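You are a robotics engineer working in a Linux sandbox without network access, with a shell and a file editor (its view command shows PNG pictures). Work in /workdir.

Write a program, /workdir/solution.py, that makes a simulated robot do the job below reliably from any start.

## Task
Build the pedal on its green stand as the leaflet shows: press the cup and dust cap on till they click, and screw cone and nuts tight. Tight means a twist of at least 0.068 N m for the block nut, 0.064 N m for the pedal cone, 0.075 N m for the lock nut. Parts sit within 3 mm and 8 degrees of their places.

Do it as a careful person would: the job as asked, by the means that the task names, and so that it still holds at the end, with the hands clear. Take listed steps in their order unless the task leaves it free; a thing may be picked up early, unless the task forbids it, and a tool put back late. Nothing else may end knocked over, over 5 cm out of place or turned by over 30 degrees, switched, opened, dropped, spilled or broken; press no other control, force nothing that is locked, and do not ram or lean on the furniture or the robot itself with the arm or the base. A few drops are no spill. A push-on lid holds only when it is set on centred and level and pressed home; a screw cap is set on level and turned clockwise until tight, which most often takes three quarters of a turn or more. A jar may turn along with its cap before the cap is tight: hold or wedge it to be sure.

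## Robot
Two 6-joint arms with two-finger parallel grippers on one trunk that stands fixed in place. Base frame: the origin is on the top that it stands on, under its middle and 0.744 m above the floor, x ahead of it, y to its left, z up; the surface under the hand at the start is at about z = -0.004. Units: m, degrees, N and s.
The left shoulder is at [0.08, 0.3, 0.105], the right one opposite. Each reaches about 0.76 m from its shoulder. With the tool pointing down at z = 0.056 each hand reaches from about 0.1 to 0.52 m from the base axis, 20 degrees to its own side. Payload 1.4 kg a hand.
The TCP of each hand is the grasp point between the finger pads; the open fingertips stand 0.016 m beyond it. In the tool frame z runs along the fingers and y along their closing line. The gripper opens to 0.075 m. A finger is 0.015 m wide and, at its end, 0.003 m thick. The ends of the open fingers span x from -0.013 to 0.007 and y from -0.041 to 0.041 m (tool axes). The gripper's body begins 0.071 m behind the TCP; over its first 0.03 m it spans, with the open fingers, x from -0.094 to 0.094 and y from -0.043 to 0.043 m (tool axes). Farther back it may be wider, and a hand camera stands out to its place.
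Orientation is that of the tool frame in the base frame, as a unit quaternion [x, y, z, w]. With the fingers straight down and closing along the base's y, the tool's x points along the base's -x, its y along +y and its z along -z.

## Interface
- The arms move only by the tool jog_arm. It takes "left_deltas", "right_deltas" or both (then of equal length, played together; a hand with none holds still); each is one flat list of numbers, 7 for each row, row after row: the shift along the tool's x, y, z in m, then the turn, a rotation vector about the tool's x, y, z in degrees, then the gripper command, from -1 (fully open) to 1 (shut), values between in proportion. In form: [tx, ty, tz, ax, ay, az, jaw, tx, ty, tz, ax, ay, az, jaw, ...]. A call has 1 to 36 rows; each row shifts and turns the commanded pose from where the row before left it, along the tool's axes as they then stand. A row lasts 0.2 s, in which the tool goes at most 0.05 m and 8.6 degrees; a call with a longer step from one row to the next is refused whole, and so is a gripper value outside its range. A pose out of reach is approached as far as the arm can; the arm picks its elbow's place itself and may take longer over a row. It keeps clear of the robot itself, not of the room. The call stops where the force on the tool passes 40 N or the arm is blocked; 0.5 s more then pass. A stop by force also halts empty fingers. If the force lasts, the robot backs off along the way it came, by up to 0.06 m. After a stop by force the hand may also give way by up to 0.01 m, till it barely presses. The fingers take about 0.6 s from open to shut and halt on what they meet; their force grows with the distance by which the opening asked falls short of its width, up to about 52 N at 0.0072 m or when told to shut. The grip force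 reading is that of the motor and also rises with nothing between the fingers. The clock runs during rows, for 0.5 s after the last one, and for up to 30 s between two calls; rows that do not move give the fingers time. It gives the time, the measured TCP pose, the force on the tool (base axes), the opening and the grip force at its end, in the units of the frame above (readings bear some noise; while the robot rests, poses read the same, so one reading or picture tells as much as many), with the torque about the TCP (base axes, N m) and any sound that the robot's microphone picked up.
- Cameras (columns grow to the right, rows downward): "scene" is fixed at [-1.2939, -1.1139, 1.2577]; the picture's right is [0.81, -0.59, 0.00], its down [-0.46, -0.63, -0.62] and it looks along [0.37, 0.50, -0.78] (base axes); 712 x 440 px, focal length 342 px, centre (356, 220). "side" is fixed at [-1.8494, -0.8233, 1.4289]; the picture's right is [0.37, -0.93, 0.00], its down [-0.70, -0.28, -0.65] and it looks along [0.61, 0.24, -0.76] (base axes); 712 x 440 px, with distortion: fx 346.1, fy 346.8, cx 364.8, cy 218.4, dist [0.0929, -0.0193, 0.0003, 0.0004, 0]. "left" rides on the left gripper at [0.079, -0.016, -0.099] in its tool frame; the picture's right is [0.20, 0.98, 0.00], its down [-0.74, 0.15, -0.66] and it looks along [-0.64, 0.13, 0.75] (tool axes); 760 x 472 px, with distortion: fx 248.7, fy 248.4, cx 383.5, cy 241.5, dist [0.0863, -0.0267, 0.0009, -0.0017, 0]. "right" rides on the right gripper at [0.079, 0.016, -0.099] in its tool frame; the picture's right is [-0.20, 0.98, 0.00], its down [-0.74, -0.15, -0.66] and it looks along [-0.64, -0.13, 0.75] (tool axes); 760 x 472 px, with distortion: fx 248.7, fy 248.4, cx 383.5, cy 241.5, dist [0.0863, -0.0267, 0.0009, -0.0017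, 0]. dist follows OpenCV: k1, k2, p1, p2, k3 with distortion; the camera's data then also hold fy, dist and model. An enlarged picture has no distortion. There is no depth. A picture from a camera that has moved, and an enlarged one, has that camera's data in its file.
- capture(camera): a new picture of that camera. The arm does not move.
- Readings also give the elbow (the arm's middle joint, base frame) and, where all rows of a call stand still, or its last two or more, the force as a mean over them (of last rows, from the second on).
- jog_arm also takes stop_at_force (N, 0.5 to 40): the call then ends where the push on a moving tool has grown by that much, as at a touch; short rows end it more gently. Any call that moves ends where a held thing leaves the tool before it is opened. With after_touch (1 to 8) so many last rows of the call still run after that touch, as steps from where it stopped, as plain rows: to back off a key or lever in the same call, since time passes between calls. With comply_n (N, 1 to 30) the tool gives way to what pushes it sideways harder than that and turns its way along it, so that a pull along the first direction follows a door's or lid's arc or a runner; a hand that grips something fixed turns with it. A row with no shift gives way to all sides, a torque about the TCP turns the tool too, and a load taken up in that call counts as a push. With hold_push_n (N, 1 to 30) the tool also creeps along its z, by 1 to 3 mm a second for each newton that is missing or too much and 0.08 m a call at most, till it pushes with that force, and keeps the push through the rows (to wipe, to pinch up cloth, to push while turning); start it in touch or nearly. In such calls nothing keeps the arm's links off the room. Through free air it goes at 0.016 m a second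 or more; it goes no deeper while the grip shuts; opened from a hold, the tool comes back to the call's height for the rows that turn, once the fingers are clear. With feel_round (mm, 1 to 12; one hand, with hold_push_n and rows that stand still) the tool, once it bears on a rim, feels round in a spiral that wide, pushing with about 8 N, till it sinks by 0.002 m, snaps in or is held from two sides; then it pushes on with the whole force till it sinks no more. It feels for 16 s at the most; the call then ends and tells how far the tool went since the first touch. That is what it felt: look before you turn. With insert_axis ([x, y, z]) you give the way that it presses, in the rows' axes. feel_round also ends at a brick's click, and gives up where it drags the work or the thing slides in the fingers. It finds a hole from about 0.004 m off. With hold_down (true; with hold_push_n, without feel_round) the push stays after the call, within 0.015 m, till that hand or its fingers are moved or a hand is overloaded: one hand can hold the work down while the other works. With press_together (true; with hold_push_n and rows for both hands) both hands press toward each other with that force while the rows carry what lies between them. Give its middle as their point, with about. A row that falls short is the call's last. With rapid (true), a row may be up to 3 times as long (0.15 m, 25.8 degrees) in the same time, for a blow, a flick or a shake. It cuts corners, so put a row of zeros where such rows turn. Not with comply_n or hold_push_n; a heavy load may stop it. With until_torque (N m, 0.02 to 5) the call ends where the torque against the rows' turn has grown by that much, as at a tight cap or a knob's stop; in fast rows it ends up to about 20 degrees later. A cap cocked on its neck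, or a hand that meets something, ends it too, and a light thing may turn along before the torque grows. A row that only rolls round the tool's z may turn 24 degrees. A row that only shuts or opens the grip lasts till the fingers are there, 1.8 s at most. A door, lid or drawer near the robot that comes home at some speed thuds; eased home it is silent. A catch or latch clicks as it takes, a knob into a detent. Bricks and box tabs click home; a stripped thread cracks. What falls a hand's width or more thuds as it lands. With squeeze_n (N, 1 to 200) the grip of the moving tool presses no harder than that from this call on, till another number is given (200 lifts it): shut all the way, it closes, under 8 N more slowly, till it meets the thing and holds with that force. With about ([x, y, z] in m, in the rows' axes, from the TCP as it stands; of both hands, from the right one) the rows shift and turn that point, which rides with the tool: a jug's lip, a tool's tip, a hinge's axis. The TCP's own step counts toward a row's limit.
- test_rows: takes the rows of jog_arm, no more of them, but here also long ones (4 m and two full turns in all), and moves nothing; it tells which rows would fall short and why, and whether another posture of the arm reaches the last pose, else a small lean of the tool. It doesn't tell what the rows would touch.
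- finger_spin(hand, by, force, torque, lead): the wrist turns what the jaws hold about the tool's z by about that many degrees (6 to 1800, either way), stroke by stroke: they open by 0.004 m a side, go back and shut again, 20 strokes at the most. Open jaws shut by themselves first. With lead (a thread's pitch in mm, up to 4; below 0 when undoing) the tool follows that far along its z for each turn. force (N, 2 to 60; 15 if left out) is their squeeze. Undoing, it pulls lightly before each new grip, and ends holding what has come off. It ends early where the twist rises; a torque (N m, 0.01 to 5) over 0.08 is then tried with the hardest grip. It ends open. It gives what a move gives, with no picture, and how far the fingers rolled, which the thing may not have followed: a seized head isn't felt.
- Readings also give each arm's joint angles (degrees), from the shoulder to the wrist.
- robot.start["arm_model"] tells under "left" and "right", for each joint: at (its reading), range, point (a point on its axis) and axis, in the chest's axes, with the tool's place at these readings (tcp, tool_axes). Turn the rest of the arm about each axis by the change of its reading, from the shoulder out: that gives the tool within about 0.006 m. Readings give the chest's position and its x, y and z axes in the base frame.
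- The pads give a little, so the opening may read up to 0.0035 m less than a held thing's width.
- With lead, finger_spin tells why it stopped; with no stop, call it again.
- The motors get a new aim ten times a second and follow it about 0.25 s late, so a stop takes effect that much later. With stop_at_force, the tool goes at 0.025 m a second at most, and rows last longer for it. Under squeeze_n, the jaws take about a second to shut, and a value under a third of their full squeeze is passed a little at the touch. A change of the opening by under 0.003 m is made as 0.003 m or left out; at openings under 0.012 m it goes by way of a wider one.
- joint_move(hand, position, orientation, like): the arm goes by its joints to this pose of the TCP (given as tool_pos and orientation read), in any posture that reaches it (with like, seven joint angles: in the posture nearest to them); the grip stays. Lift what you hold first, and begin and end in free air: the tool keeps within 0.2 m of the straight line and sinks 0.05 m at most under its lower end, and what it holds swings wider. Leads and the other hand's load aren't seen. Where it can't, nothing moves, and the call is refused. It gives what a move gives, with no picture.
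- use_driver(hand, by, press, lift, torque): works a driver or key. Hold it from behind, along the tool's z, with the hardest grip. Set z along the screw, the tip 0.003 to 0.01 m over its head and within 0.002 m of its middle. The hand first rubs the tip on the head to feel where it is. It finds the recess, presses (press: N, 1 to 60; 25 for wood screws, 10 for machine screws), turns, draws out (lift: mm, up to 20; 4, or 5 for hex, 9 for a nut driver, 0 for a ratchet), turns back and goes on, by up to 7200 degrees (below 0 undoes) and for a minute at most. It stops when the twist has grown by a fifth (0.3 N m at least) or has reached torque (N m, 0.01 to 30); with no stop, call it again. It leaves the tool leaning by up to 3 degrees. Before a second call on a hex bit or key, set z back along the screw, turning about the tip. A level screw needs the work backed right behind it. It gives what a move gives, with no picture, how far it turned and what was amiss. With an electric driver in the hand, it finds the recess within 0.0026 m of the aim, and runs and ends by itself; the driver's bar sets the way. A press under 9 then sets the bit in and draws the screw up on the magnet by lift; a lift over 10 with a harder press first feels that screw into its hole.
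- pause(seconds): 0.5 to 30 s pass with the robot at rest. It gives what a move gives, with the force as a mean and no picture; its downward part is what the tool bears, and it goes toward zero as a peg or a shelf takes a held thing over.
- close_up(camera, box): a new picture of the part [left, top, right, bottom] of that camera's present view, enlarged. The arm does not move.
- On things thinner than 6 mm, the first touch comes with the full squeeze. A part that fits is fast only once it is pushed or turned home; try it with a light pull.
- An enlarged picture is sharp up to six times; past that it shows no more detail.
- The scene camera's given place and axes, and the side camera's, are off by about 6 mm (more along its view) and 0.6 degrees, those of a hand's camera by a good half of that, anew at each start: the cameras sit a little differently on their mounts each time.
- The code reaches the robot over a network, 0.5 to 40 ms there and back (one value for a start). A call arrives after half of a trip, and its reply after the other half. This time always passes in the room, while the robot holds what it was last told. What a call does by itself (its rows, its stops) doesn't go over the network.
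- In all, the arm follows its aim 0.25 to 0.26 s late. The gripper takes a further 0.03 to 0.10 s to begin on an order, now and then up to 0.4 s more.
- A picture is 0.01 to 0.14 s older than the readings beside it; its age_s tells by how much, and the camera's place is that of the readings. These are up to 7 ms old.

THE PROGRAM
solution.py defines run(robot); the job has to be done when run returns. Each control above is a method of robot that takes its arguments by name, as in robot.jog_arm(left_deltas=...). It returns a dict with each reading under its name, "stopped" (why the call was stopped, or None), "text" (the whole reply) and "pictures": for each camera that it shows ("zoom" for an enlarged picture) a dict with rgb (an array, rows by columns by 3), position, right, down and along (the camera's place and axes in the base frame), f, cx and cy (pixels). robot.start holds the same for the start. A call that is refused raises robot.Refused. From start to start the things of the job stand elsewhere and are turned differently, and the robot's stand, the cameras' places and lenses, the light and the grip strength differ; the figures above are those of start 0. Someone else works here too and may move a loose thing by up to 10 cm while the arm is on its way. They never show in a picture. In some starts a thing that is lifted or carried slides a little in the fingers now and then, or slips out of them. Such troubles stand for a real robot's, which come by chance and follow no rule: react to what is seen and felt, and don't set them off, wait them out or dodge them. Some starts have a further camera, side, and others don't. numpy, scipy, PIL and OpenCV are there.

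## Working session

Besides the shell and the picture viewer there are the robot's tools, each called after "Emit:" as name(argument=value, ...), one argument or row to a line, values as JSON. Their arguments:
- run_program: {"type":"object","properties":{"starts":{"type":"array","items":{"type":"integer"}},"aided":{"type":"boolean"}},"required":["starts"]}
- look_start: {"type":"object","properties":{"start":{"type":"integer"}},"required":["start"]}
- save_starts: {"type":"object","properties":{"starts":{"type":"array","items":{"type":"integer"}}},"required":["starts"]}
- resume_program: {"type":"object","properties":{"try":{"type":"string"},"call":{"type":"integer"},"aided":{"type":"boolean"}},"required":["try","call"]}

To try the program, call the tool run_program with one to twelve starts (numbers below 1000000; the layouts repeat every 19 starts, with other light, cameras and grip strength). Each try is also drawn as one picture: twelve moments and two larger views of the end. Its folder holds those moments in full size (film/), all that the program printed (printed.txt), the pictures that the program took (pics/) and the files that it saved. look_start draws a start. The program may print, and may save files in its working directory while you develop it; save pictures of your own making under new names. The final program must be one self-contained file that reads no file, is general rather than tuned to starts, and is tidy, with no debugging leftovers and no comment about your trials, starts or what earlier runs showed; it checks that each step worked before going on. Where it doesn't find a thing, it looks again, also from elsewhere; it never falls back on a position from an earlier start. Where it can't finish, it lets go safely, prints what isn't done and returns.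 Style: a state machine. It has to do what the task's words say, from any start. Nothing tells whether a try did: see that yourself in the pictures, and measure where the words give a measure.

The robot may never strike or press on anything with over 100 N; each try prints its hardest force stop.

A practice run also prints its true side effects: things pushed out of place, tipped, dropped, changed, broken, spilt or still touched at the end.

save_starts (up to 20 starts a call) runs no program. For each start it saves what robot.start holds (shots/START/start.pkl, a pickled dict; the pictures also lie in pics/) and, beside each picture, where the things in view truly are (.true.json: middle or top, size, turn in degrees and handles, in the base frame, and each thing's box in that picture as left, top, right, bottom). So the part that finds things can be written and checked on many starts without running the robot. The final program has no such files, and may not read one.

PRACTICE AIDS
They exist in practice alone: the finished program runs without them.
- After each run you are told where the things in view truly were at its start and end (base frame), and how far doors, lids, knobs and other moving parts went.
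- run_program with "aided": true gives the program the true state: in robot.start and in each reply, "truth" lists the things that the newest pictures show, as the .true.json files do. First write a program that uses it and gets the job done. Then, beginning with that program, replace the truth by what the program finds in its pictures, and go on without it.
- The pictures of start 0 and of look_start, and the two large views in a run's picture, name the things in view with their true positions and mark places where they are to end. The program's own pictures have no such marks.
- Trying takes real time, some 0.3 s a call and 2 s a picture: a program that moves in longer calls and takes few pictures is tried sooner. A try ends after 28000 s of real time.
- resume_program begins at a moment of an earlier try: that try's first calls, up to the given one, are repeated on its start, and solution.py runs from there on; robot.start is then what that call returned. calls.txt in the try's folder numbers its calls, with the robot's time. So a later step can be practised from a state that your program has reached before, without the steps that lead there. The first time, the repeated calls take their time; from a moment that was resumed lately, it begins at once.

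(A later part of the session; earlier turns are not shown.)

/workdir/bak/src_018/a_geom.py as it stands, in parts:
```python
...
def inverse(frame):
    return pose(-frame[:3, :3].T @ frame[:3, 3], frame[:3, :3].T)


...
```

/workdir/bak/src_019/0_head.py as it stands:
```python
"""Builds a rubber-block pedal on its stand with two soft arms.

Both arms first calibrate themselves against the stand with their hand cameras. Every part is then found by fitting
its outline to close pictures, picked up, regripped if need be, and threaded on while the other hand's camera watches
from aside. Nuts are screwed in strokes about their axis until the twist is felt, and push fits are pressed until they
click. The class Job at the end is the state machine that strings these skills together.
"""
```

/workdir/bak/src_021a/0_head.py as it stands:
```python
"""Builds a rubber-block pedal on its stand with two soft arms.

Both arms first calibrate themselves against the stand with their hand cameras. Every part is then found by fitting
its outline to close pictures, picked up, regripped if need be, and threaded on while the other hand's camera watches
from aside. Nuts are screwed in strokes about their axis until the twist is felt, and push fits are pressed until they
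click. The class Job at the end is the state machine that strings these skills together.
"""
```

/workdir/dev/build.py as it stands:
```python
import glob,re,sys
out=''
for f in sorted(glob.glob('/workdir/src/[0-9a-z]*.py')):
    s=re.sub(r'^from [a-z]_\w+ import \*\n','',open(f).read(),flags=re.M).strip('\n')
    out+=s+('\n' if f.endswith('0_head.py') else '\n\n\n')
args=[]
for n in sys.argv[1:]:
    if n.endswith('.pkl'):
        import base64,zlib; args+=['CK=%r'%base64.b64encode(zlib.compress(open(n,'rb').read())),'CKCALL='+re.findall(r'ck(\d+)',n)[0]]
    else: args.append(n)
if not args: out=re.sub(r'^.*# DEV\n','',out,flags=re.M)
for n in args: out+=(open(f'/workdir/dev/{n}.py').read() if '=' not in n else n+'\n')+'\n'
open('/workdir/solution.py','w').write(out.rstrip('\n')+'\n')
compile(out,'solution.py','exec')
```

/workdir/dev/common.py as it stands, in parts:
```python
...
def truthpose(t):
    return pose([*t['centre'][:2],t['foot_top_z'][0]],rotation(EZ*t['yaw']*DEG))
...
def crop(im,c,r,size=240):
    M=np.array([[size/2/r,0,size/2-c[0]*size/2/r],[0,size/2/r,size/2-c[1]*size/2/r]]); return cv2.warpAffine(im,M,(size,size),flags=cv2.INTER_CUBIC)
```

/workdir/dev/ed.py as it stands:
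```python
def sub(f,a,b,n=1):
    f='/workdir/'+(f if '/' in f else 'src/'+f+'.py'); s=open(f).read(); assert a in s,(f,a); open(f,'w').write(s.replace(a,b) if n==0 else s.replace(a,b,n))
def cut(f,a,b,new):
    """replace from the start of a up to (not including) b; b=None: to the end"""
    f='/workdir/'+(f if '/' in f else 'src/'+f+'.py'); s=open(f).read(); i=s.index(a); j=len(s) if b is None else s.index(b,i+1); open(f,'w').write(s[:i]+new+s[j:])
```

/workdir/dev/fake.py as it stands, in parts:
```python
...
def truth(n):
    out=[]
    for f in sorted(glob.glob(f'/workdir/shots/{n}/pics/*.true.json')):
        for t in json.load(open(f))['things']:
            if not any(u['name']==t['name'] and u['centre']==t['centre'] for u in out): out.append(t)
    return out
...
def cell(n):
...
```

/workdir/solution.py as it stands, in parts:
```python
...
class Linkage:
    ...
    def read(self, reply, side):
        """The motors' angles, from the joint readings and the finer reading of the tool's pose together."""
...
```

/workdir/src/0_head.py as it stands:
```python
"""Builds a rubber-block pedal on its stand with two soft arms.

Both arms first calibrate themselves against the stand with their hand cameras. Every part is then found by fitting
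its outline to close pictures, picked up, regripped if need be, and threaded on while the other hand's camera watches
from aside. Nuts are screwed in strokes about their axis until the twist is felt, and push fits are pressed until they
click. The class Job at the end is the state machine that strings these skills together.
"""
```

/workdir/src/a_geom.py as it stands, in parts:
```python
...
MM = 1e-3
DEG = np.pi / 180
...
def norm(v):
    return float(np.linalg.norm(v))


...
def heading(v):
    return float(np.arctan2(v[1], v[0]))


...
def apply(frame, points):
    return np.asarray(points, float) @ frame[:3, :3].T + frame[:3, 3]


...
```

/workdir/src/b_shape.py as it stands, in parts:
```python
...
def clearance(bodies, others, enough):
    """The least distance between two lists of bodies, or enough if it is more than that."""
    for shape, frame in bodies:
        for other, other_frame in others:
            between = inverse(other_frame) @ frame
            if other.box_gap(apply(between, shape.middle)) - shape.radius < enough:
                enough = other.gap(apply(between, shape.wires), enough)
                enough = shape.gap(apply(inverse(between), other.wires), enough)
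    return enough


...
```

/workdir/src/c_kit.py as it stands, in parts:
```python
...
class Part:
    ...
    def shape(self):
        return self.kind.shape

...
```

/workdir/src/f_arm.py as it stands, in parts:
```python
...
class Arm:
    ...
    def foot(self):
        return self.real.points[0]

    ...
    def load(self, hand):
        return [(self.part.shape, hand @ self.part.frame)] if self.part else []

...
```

```bash
cd /workdir/dev && cat > /tmp/e.py <<'EOF'
from ed import *
sub('b_shape','- shape.radius < enough:','- shape.radius < max(enough, 0):')
EOF
PYTHONPATH=. python3 /tmp/e.py; sed -n '/== PUT_ON dust cap/,$p' ../runs/sim5/log.txt | grep -v '^   p' | head -48 | cut -c1-170; grep -n 'snap' -B22 sim.py | cut -c1-220 | head -50
```

```text
[1793 2162s 357w 354c p465] == PUT_ON dust cap
  hold True 0.0255 [10.2  -0.03 23.61] [-0.57  0.01 -0.82]
  at [  0.55   0.04 187.65] lean [-0.09 -0.49] yaw 45.2 in hand [10.54 -0.09 23.1 ] [-0.57  0.01 -0.82]
  at [  0.09   3.27 172.89] lean [-0.21 -1.38] yaw 44.8 in hand [10.69 -0.15 22.89] [-0.57  0.01 -0.82]
  at [ -0.03   1.25 167.63] lean [-0.01 -0.44] yaw 45.2 in hand [10.7  -0.14 22.84] [-0.57  0.01 -0.82]
  entering
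  at [ -0.01  -2.9  160.15] lean [0.12 0.67] yaw 45.1 in hand [10.65 -0.11 22.95] [-0.57  0.01 -0.82]
  entered True
  at [  0.04   0.09 146.99] lean [-0.03  0.1 ] yaw 44.8 in hand [10.56 -0.11 23.05] [-0.57  0.01 -0.82]
  at [ -0.05   1.3  147.41] lean [ 0.1 -0.1] yaw 44.8 in hand [10.58 -0.1  23.  ] [-0.57  0.01 -0.82]
  entering
  at [  0.08  -2.15 140.96] lean [0.26 1.23] yaw 47.0 in hand [10.78 -0.13 22.85] [-0.57  0.01 -0.82]
  entered True
  at [  0.7   -0.82 140.93] lean [0.21 0.32] yaw 50.0 in hand [10.92 -0.14 22.62] [-0.57  0.   -0.82]
[1839 2196s 366w 364c p482] == CHECK dust cap
  released
  at [  0.1    0.04 142.35] lean [ 0.05 -0.03] yaw 49.8 in hand [  0.1    0.04 142.35] [ 0. -0.  1.]
[1841 2196s 367w 364c p484] == FIX dust cap
  pressing left lean 28.000000000000007 90.0
  at [  0.02   0.   142.33] lean [-0.01  0.06] yaw 49.8 in hand [  0.02   0.   142.33] [-0.  0.  1.]
  at [  0.02   0.   142.31] lean [-0.05 -0.  ] yaw 49.8 in hand [  0.02   0.   142.31] [-0. -0.  1.]
  at [  0.02   0.   142.32] lean [-0.03 -0.02] yaw 49.7 in hand [  0.02   0.   142.32] [-0. -0.  1.]
  at [  0.03   0.01 142.32] lean [-0.09 -0.06] yaw 49.7 in hand [  0.03   0.01 142.32] [-0. -0.  1.]
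  at [  0.03   0.01 142.31] lean [-0.1  -0.07] yaw 49.7 in hand [  0.03   0.01 142.31] [-0. -0.  1.]
  push 4 [-0.05 -3.93 -3.21] [0, 0, 0] 0.0 None
  push 8 [ -0.08 -11.64 -14.76] [0, 0, 0] 0.0 None
  at [  0.02   0.   142.28] lean [-0.1  -0.02] yaw 49.7 in hand [  0.02   0.   142.28] [-0. -0.  1.]
[1868 2219s 371w 368c p490] SETBACK FIX Setback('the dust cap has not gone home')
[1868 2219s 371w 368c p490] == RECOVER dust cap
[1872 2223s 371w 368c p490] == DECIDE dust cap
[1872 2223s 371w 368c p490] == CHECK dust cap
  released
  at [  0.05   0.03 142.26] lean [-0.22 -0.06] yaw 49.7 in hand [  0.05   0.03 142.26] [-0. -0.  1.]
[1873 2223s 371w 369c p491] == FIX dust cap
  pressing left lean 28.000000000000007 90.0
  at [  0.01   0.01 142.28] lean [-0.01  0.03] yaw 49.7 in hand [  0.01   0.01 142.28] [-0.  0.  1.]
  at [  0.01   0.   142.29] lean [-0.04  0.04] yaw 49.7 in hand [  0.01   0.   142.29] [-0.  0.  1.]
  at [  0.03   0.   142.29] lean [-0.05 -0.02] yaw 49.7 in hand [  0.03   0.   142.29] [-0. -0.  1.]
  at [  0.03   0.01 142.3 ] lean [-0.09 -0.05] yaw 49.7 in hand [  0.03   0.01 142.3 ] [-0. -0.  1.]
  at [  0.03   0.01 142.31] lean [-0.1  -0.06] yaw 49.7 in hand [  0.03   0.01 142.31] [-0. -0.  1.]
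  push 4 [ 0.04 -2.24 -2.7 ] [0, 0, 0] 0.0 None
  push 8 [ -0.05 -11.32 -15.26] [0, 0, 0] 0.0 None
  at [  0.02   0.   142.28] lean [-0.11 -0.03] yaw 49.7 in hand [  0.02   0.   142.28] [-0. -0.  1.]
[1903 2248s 375w 372c p497] SETBACK FIX Setback('the dust cap has not gone home')
[1903 2248s 375w 372c p497] == RECOVER dust cap
  sight 497 left 0.64 [ 0.1  0.   0.4 -0.1  0.1  0.1]
  stand moved 0.6406544584842074 [ 0.09  0.19  0.    0.    0.   -0.08]
[1910 2256s 376w 373c p498] == DECIDE dust cap
71-        while m[2]>.09 and (abs(m[0])<.09 and abs(m[1])<.075 or abs(m[0])>.33 or not -.2<m[1]<.09): m[:2]=m[:2]*.9+s.rng.normal(0,.03,2)
72-        k=2 if tilt%180 else 0; A=max(t.kind.attitudes(tilt,2*DEG),key=lambda A:np.cos((heading(A[:3,k])-heading(t.F[:3,k]))*((1+t.kind.reversible) if k else t.kind.folds)))
73-        t.F=shifted(A,(m[0],m[1],0 if (np.abs(m[:2])<BOARD_HALF).all() else TABLE_LEVEL)); trace('SIM fell',t.kind.name,m.round(3),tilt)
74-    def row(s,k,opening):
75-        a=s.A[k]; aim=a.told.solve(a.cmd,a.aim); before=a.hand
76-        if aim is not None: a.aim=aim
77-        d=a.aim-a.angles; mv=np.abs(d)>s.dead; a.angles=np.where(mv,a.aim-np.sign(d)*(s.dead-np.abs(s.rng.normal(0,.12,6))*DEG),a.angles); H=a.hand; s.clock+=.2; a.tz=0
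78-        held=next((t for t in s.things if k in t.hold),None)
79-        if held and opening>a.width+.001:
80-            del held.hold[k]
81-            if not held.hold and not held.on: s.fall(held)
82-            held=None
83-        if not held:
84-            old,a.width=a.width,opening
85-            for t in s.things:
86-                T=inverse(H)@t.F
87-                if opening<old and norm(apply(T,t.kind.shape.middle))<.08:
88-                    G=np.array([(x,y,z) for x,z in((-4,15.5),(1,15.5),(6,15.5),(1,13),(1,10.6),(6,11),(-4,10),(-8,10),(3,9),(-2,12),(3,12),(-1,9),(1,6)) for y in np.arange(-20,20,.25)])*MM; Q=apply(inverse(T),G)
89-                    ins=np.any([(Q@h[:,:3].T+h[:,3]).max(1)<.0002 for h in t.kind.shape.hulls],0); y=G[ins,1]
90-                    if len(y)>1 and np.ptp(y)>opening+.001:
91-                        a.width=np.ptp(y)-.0008; t.z0=H[2,3]; t.hold[k]=shifted(T,-EY*(y.max()+y.min())/2)
92-                        if np.abs(y).max()>old/2+.001: trace('SIM finger hit',t.kind.name,y.min(),y.max(),old)
93:                if t.on and t.kind is CAP and opening<.002 and not t.fast and norm(apply(H,TIP_CORNERS[1])-(0,0,.16))<.007: t.fast=True; t.F=t.on.frame(); s.heard='snap'
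94-        elif held.on:
95-            st=held.on; z,yaw=held.F[2,3],heading(held.F[:3,0])
96-            if H[2,3]>held.z0+.006 and not held.fast and z>st.rest*MM-.0005: held.on=None
97-            elif st.fixing=='screw':
98-                turn=wrap(heading(H[:3,1])-heading(before[:3,1]))
99-                if z>st.seat*MM: held.F=st.frame(z+turn/2/np.pi*MM,yaw+turn)
100-                else: a.tz=.0055*a.sq; held.tight|=a.sq>20
101:            elif st.fixing=='press' and H[2,3]<held.z0-.009 and not held.fast: held.fast=True; held.F=st.frame(); s.heard='snap'
```

Emit:
save_starts(
  starts=[22,28,31,32,36],
)

```text
shots/22: start.pkl, pics/000_scene.true.json, pics/000_right.true.json, pics/000_left.true.json, pics/000_side.true.json
shots/28: start.pkl, pics/000_scene.true.json, pics/000_right.true.json, pics/000_left.true.json, pics/000_side.true.json
shots/31: start.pkl, pics/000_scene.true.json, pics/000_right.true.json, pics/000_left.true.json, pics/000_side.true.json
start 32: the simulator could not run this start; take another
start 36: the simulator could not run this start; take another
```

Emit:
save_starts(
  starts=[51,55,70,74,27,46],
)

```text
shots/51: start.pkl, pics/000_scene.true.json, pics/000_right.true.json, pics/000_left.true.json, pics/000_side.true.json
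shots/55: start.pkl, pics/000_scene.true.json, pics/000_right.true.json, pics/000_left.true.json, pics/000_side.true.json
start 70: the simulator could not run this start; take another
start 74: the simulator could not run this start; take another
shots/27: start.pkl, pics/000_scene.true.json, pics/000_right.true.json, pics/000_left.true.json, pics/000_side.true.json
shots/46: start.pkl, pics/000_scene.true.json, pics/000_right.true.json, pics/000_left.true.json, pics/000_side.true.json
```

```bash
cd /workdir/dev && cat plans.py; python3 - <<'EOF'
from fake import *
for n in (22,28,31,51,55,70,74,8,27,46):
    if not os.path.exists(f'/workdir/shots/{n}/start.pkl'): continue
    th=truth(n); S=next(t for t in th if t['name']=='pedal stand'); B=inverse(truthpose(S))
    print(n,n%19,'base',(B[:2,3]/MM).round(),round(heading(B[:3,0])/DEG),[(t['name'][-5:],(apply(B,t['centre'])/MM).round().astype(int).tolist(),t['tilt']) for t in th if t['name'] in('tread block','pedal cup','dust cap')])
EOF
```

```text
"""plans.py n..: planners alone on the saved layouts"""
from fake import *
def lean(g): return round(np.degrees(np.arctan2(-g.frame[0,2],-g.frame[2,2])))
for n in map(int,sys.argv[1:]):
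    c=cell(n); P=Planner(c); out=[]
    for s in STEPS:
        t=time.time(); parts=[p for p in c.parts if p.kind is s.kind and not p.step]; b=P.building(parts[0],s); txt=''
        p,d=P.fetching(parts,b)
        for k in range(4):
            if d is None: txt+='NOPICK'; break
            txt+='%s%d(%.1f)'%(d.arm.side[0],lean(d.grip),d.cost); a=d.arm; g=upright_grip(p.kind,d.grip); p.pass_to(a,g.frame); p.band=g.band
            if P.delivering(p,s): break
            m=P.handing(a,p,grip_of(p),b)
            if m: txt+=' H>'; d=m[1]; continue
            e=P.setting_down(a,p,grip_of(p),b); txt+=' S>' if e else ' s>'; e=e or P.setting_down(a,p,grip_of(p))
            if e is None: txt+='NOSET'; break
            p.pass_to(None,e.place); p,d=P.fetching([p],b)
        else: txt+='LOOP'
        p.pass_to(None,s.frame(s.rest*MM)); p.step=s
        if s.fixing=='screw': d,span=P.turning(p); txt+=' T:'+('NONE' if d is None else '%s%d/%d'%(d.arm.side[0],lean(d.grip),span/DEG+.5))
        if s.fixing=='press': d=P.pressing(p); txt+=' P:'+('NONE' if d is None else '%s%d'%(d.arm.side[0],lean(d.grip)))
        p.frame=s.frame(); t=time.time()-t; out.append('%s %s%s'%(s.kind.name.split()[-1],txt,' %.0fs'%t if t>15 else ''))
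    print(n,' | '.join(out),flush=True)
22 3 base [  82. -352.] 84 [('block', [-158, 72, 40], 0), ('block', [-304, -72, 28], 0), ('l cup', [65, 87, 7], 0), ('t cap', [223, 165, 1], 180)]
28 9 base [  76. -332.] 95 [('block', [-162, -100, 40], 0), ('block', [-278, 82, 40], 0), ('l cup', [40, 85, 7], 0), ('t cap', [309, 11, 0], 90)]
31 12 base [478. -40.] -177 [('block', [-161, -99, 40], 0), ('block', [-328, -102, 28], 0), ('l cup', [51, 109, 7], 0), ('t cap', [310, -61, 1], 0)]
51 13 base [ 281. -191.] 128 [('block', [-175, 49, 40], 0), ('block', [-329, 45, -1], 90), ('l cup', [39, 94, 7], 0)]
55 17 base [465. -42.] 170 [('block', [-153, -14, 12], 90), ('block', [-313, -19, 28], 0), ('l cup', [50, 92, -3], 27)]
8 8 base [473. -30.] 168 [('block', [-183, 3, 40], 0), ('block', [-326, -48, 0], 90), ('l cup', [110, 50, 11], 0), ('t cap', [305, 53, 1], 0)]
27 8 base [473. -30.] 168 [('block', [-183, 3, 40], 0), ('block', [-326, -48, 0], 90), ('l cup', [110, 50, 11], 0), ('t cap', [305, 53, 1], 0)]
46 8 base [473. -30.] 168 [('block', [-183, 3, 40], 0), ('block', [-326, -48, 0], 90), ('l cup', [110, 50, 11], 0), ('t cap', [305, 53, 1], 0)]
```

```bash
cd /workdir/dev && export OMP_NUM_THREADS=1 OPENBLAS_NUM_THREADS=1; (timeout 560 python3 plans.py 22 31 51 > /tmp/r1.txt 2>&1 &) ; timeout 560 python3 plans.py 28 55 8 > /tmp/r2.txt 2>&1; sleep 10; cat /tmp/r1.txt /tmp/r2.txt | cut -c1-600
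```

```text
22 barrel l42(0.5) | block l50(0.8) | block l42(1.0) | plate l35(1.1) | nut l35(0.4) T:l28/135 | nut l35(0.4) T:l14/130 | cup l35(0.3) P:l20 | cage l35(0.6) | cone l35(0.1) T:l21/130 | washer l35(0.3) | nut l35(0.1) T:l21/130 | cap r-150(1.3) H>l35(0.3) P:l20 20s
31 barrel r42(0.8) | block l60(1.2) | block NOPICK | plate NOPICK | nut NOPICK T:r45/35 | nut NOPICK T:r45/120 | cup r35(0.1) P:r36 | cage r35(0.6) | cone l50(0.7) T:r45/120 | washer r35(0.3) | nut r35(0.1) T:r45/110 | cap r35(0.7) P:r36
28 barrel l35(0.5) | block l50(0.7) | block l42(2.0) | plate l35(1.1) | nut l35(0.1) T:l28/130 | nut l35(0.5) T:l21/125 | cup r35(0.1) P:l20 | cage r35(0.6) | cone r35(0.1) T:l21/120 | washer r35(0.3) | nut l35(0.1) T:l28/130 | cap r125(1.9) H>l35(0.8) P:l20
55 barrel l60(1.1) | block NOPICK | block NOPICK | plate NOPICK | nut l45(1.7) T:l45/40 | nut NOPICK T:l45/60 | cup NOPICK P:l45 | cage NOPICK 21s | cone l42(0.7) T:l45/75 | washer l42(1.4) | nut l42(0.6) T:l45/80 | cap l42(0.5) P:l36
8 barrel r60(0.9) | block l60(1.7) | block NOPICK | plate NOPICK | nut l42(1.2) T:l45/45 | nut NOPICK T:l36/125 | cup l35(0.0) P:l28 | cage l35(0.6) | cone l35(0.0) T:l45/120 | washer l35(0.3) | nut l35(0.1) T:l45/120 | cap l35(0.4) P:l28
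```

Emit:
look_start(
  start=31,
)

```text
clock: 0.0
left_tool_pos: [0.3975, 0.2935, 0.1203]
left_orientation: [-0.001, 1.0, -0.007, -0.001]
left_wrist_force: [0.1, 0.0, 0.3]
left_ft_torque: [-0.01, 0.0, -0.03]
left_gripper_width: 0.0749
left_grip_force: 0.0
left_joint angles: [0.6, 24.7, 0.0, 75.5, 79.9, 89.2, 0.7]
left_elbow: [0.1901, 0.2989, 0.3451]
right_tool_pos: [0.2977, -0.243, 0.1265]
right_orientation: [-0.002, 1.0, 0.006, -0.006]
right_wrist_force: [0.7, -0.2, 0.2]
right_ft_torque: [-0.01, -0.01, -0.01]
right_gripper_width: 0.0749
right_grip_force: 0.0
right_joint angles: [11.1, 3.8, 0.0, 100.4, 76.3, 89.2, 10.8]
right_elbow: [0.0968, -0.2928, 0.368]
chest position: [-0.0001, -0.0002, 0.1048]
chest axes: [[1.0, 0.0, 0.0], [0.0, 1.0, 0.0], [0.0, 0.0, 1.0]]
pictures: runs/023_start31/pics/000_scene.png, runs/023_start31/pics/000_right.png, runs/023_start31/pics/000_left.png, runs/023_start31/pics/000_side.png
```

```bash
cd /workdir/dev && python3 - <<'EOF'
from fake import *
ims=[]
for n in (31,55):
    for cam in ('scene','side'):
        f=f'/workdir/shots/{n}/pics/000_{cam}'
        th=json.load(open(f+'.true.json'))['things']; b=next(t for t in th if t['name']=='pedal stand')['box']
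        im=cv2.imread(f+'.png'); ims.append(crop(im,((b[0]+b[2])/2-15,(b[1]+b[3])/2+10),95,500))
cv2.imwrite('/workdir/pics/m.png',np.vstack([np.hstack(ims[:2]),np.hstack(ims[2:])]))
for n in (31,55,8):
    c=cell(n); print(n,[(a.real.points[1]/MM).round() for a in c.arms])
    print('  ',[(p.kind.name[-5:],[int(norm(apply(p.frame,p.shape.middle)[:2]-a.foot[:2])/MM) for a in c.arms]) for p in c.parts[:8]])
a=c.arms[0]; print(a.told.points/MM, a.told.tool[:3,3]/MM,[norm(x)/MM for x in np.diff(a.told.points,axis=0)])
EOF
cat /tmp/r1.txt | tail -1
```

```text
31 [array([ 414., -343.,   95.]), array([383., 252.,  95.])]
   [('arrel', [674, 556]), ('block', [642, 665]), ('block', [798, 813]), ('plate', [655, 629]), ('k nut', [726, 720]), ('k nut', [746, 699]), ('cup', [591, 380]), (' cage', [472, 310])]
55 [array([ 334., -323.,   95.]), array([438., 266.,  95.])]
   [('arrel', [601, 611]), ('block', [595, 670]), ('block', [734, 821]), ('plate', [577, 681]), ('k nut', [646, 773]), ('k nut', [668, 753]), ('cup', [517, 442]), (' cage', [419, 358])]
8 [array([ 332., -307.,  100.]), array([457., 280., 100.])]
   [('arrel', [590, 633]), ('block', [620, 714]), ('block', [727, 865]), ('plate', [568, 704]), ('k nut', [639, 795]), ('k nut', [659, 775]), ('cup', [434, 430]), (' cage', [404, 380])]
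[[ 60.1 300.1  64. ]
 [ 80.1 299.9 104.9]
 [190.9 298.7 344.5]
 [443.1 296.2 351.8]
 [481.9 295.8 277.5]
 [442.1 295.9 242.5]] [396.9 294.3 112. ] [45.52856246357883, 263.98151450433045, 252.31801362566247, 83.82177521384287, 53.00047169601416]
51 barrel l35(0.2) | block l35(2.8) | block l-55(2.4) H>r-138(0.9) 20s | plate l8(1.0) H>r-138(0.9) 17s | nut l35(0.1) T:l21/130 | nut l35(0.1) T:l21/140 | cup r42(0.2) P:l20 | cage l35(0.6) | cone l35(0.1) T:l21/130 | washer l35(0.2) | nut l35(0.1) T:l21/120 | cap l35(0.0) P:l20
```

View /workdir/pics/m.png

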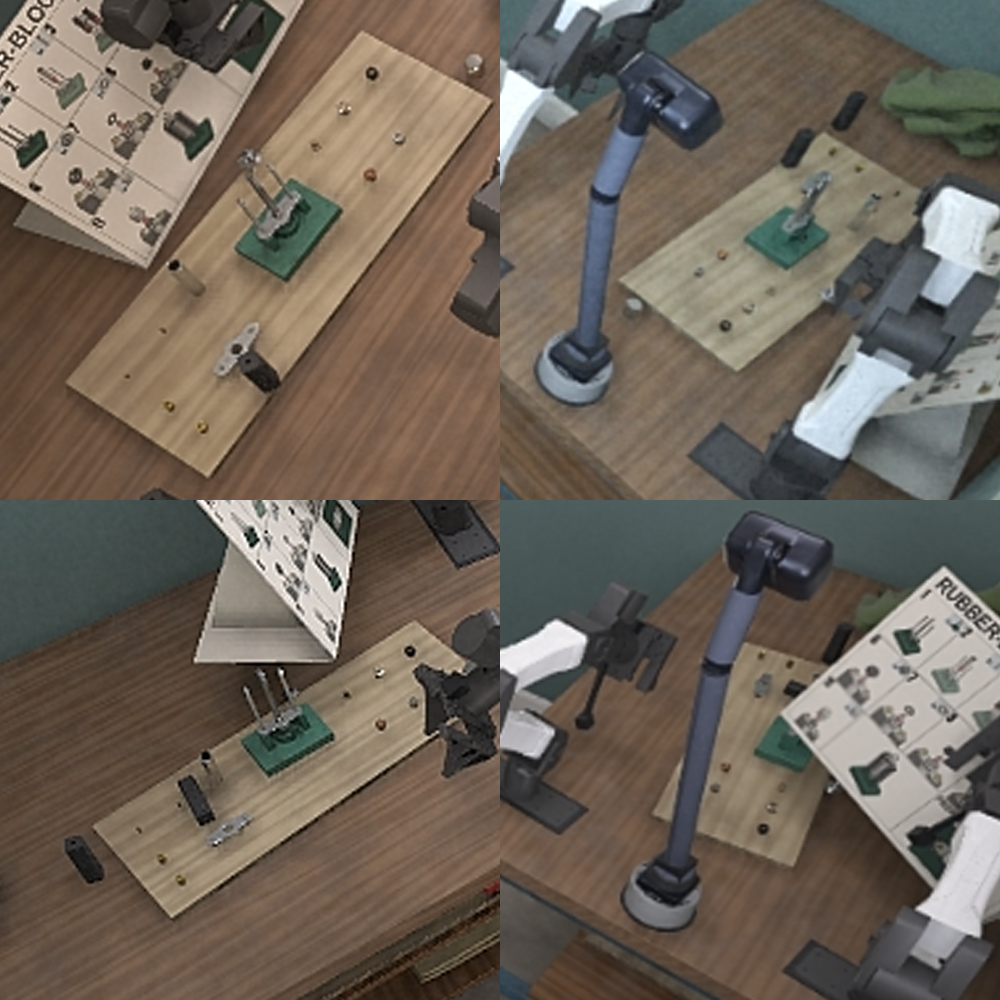

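```bash
cd /workdir
python3 dev/build.py rec WALL_LIMIT=10000 && cp -r src bak/src_024 && python3 -c "import ast;ast.parse(open('solution.py').read())"
```

```text
(no output)
```

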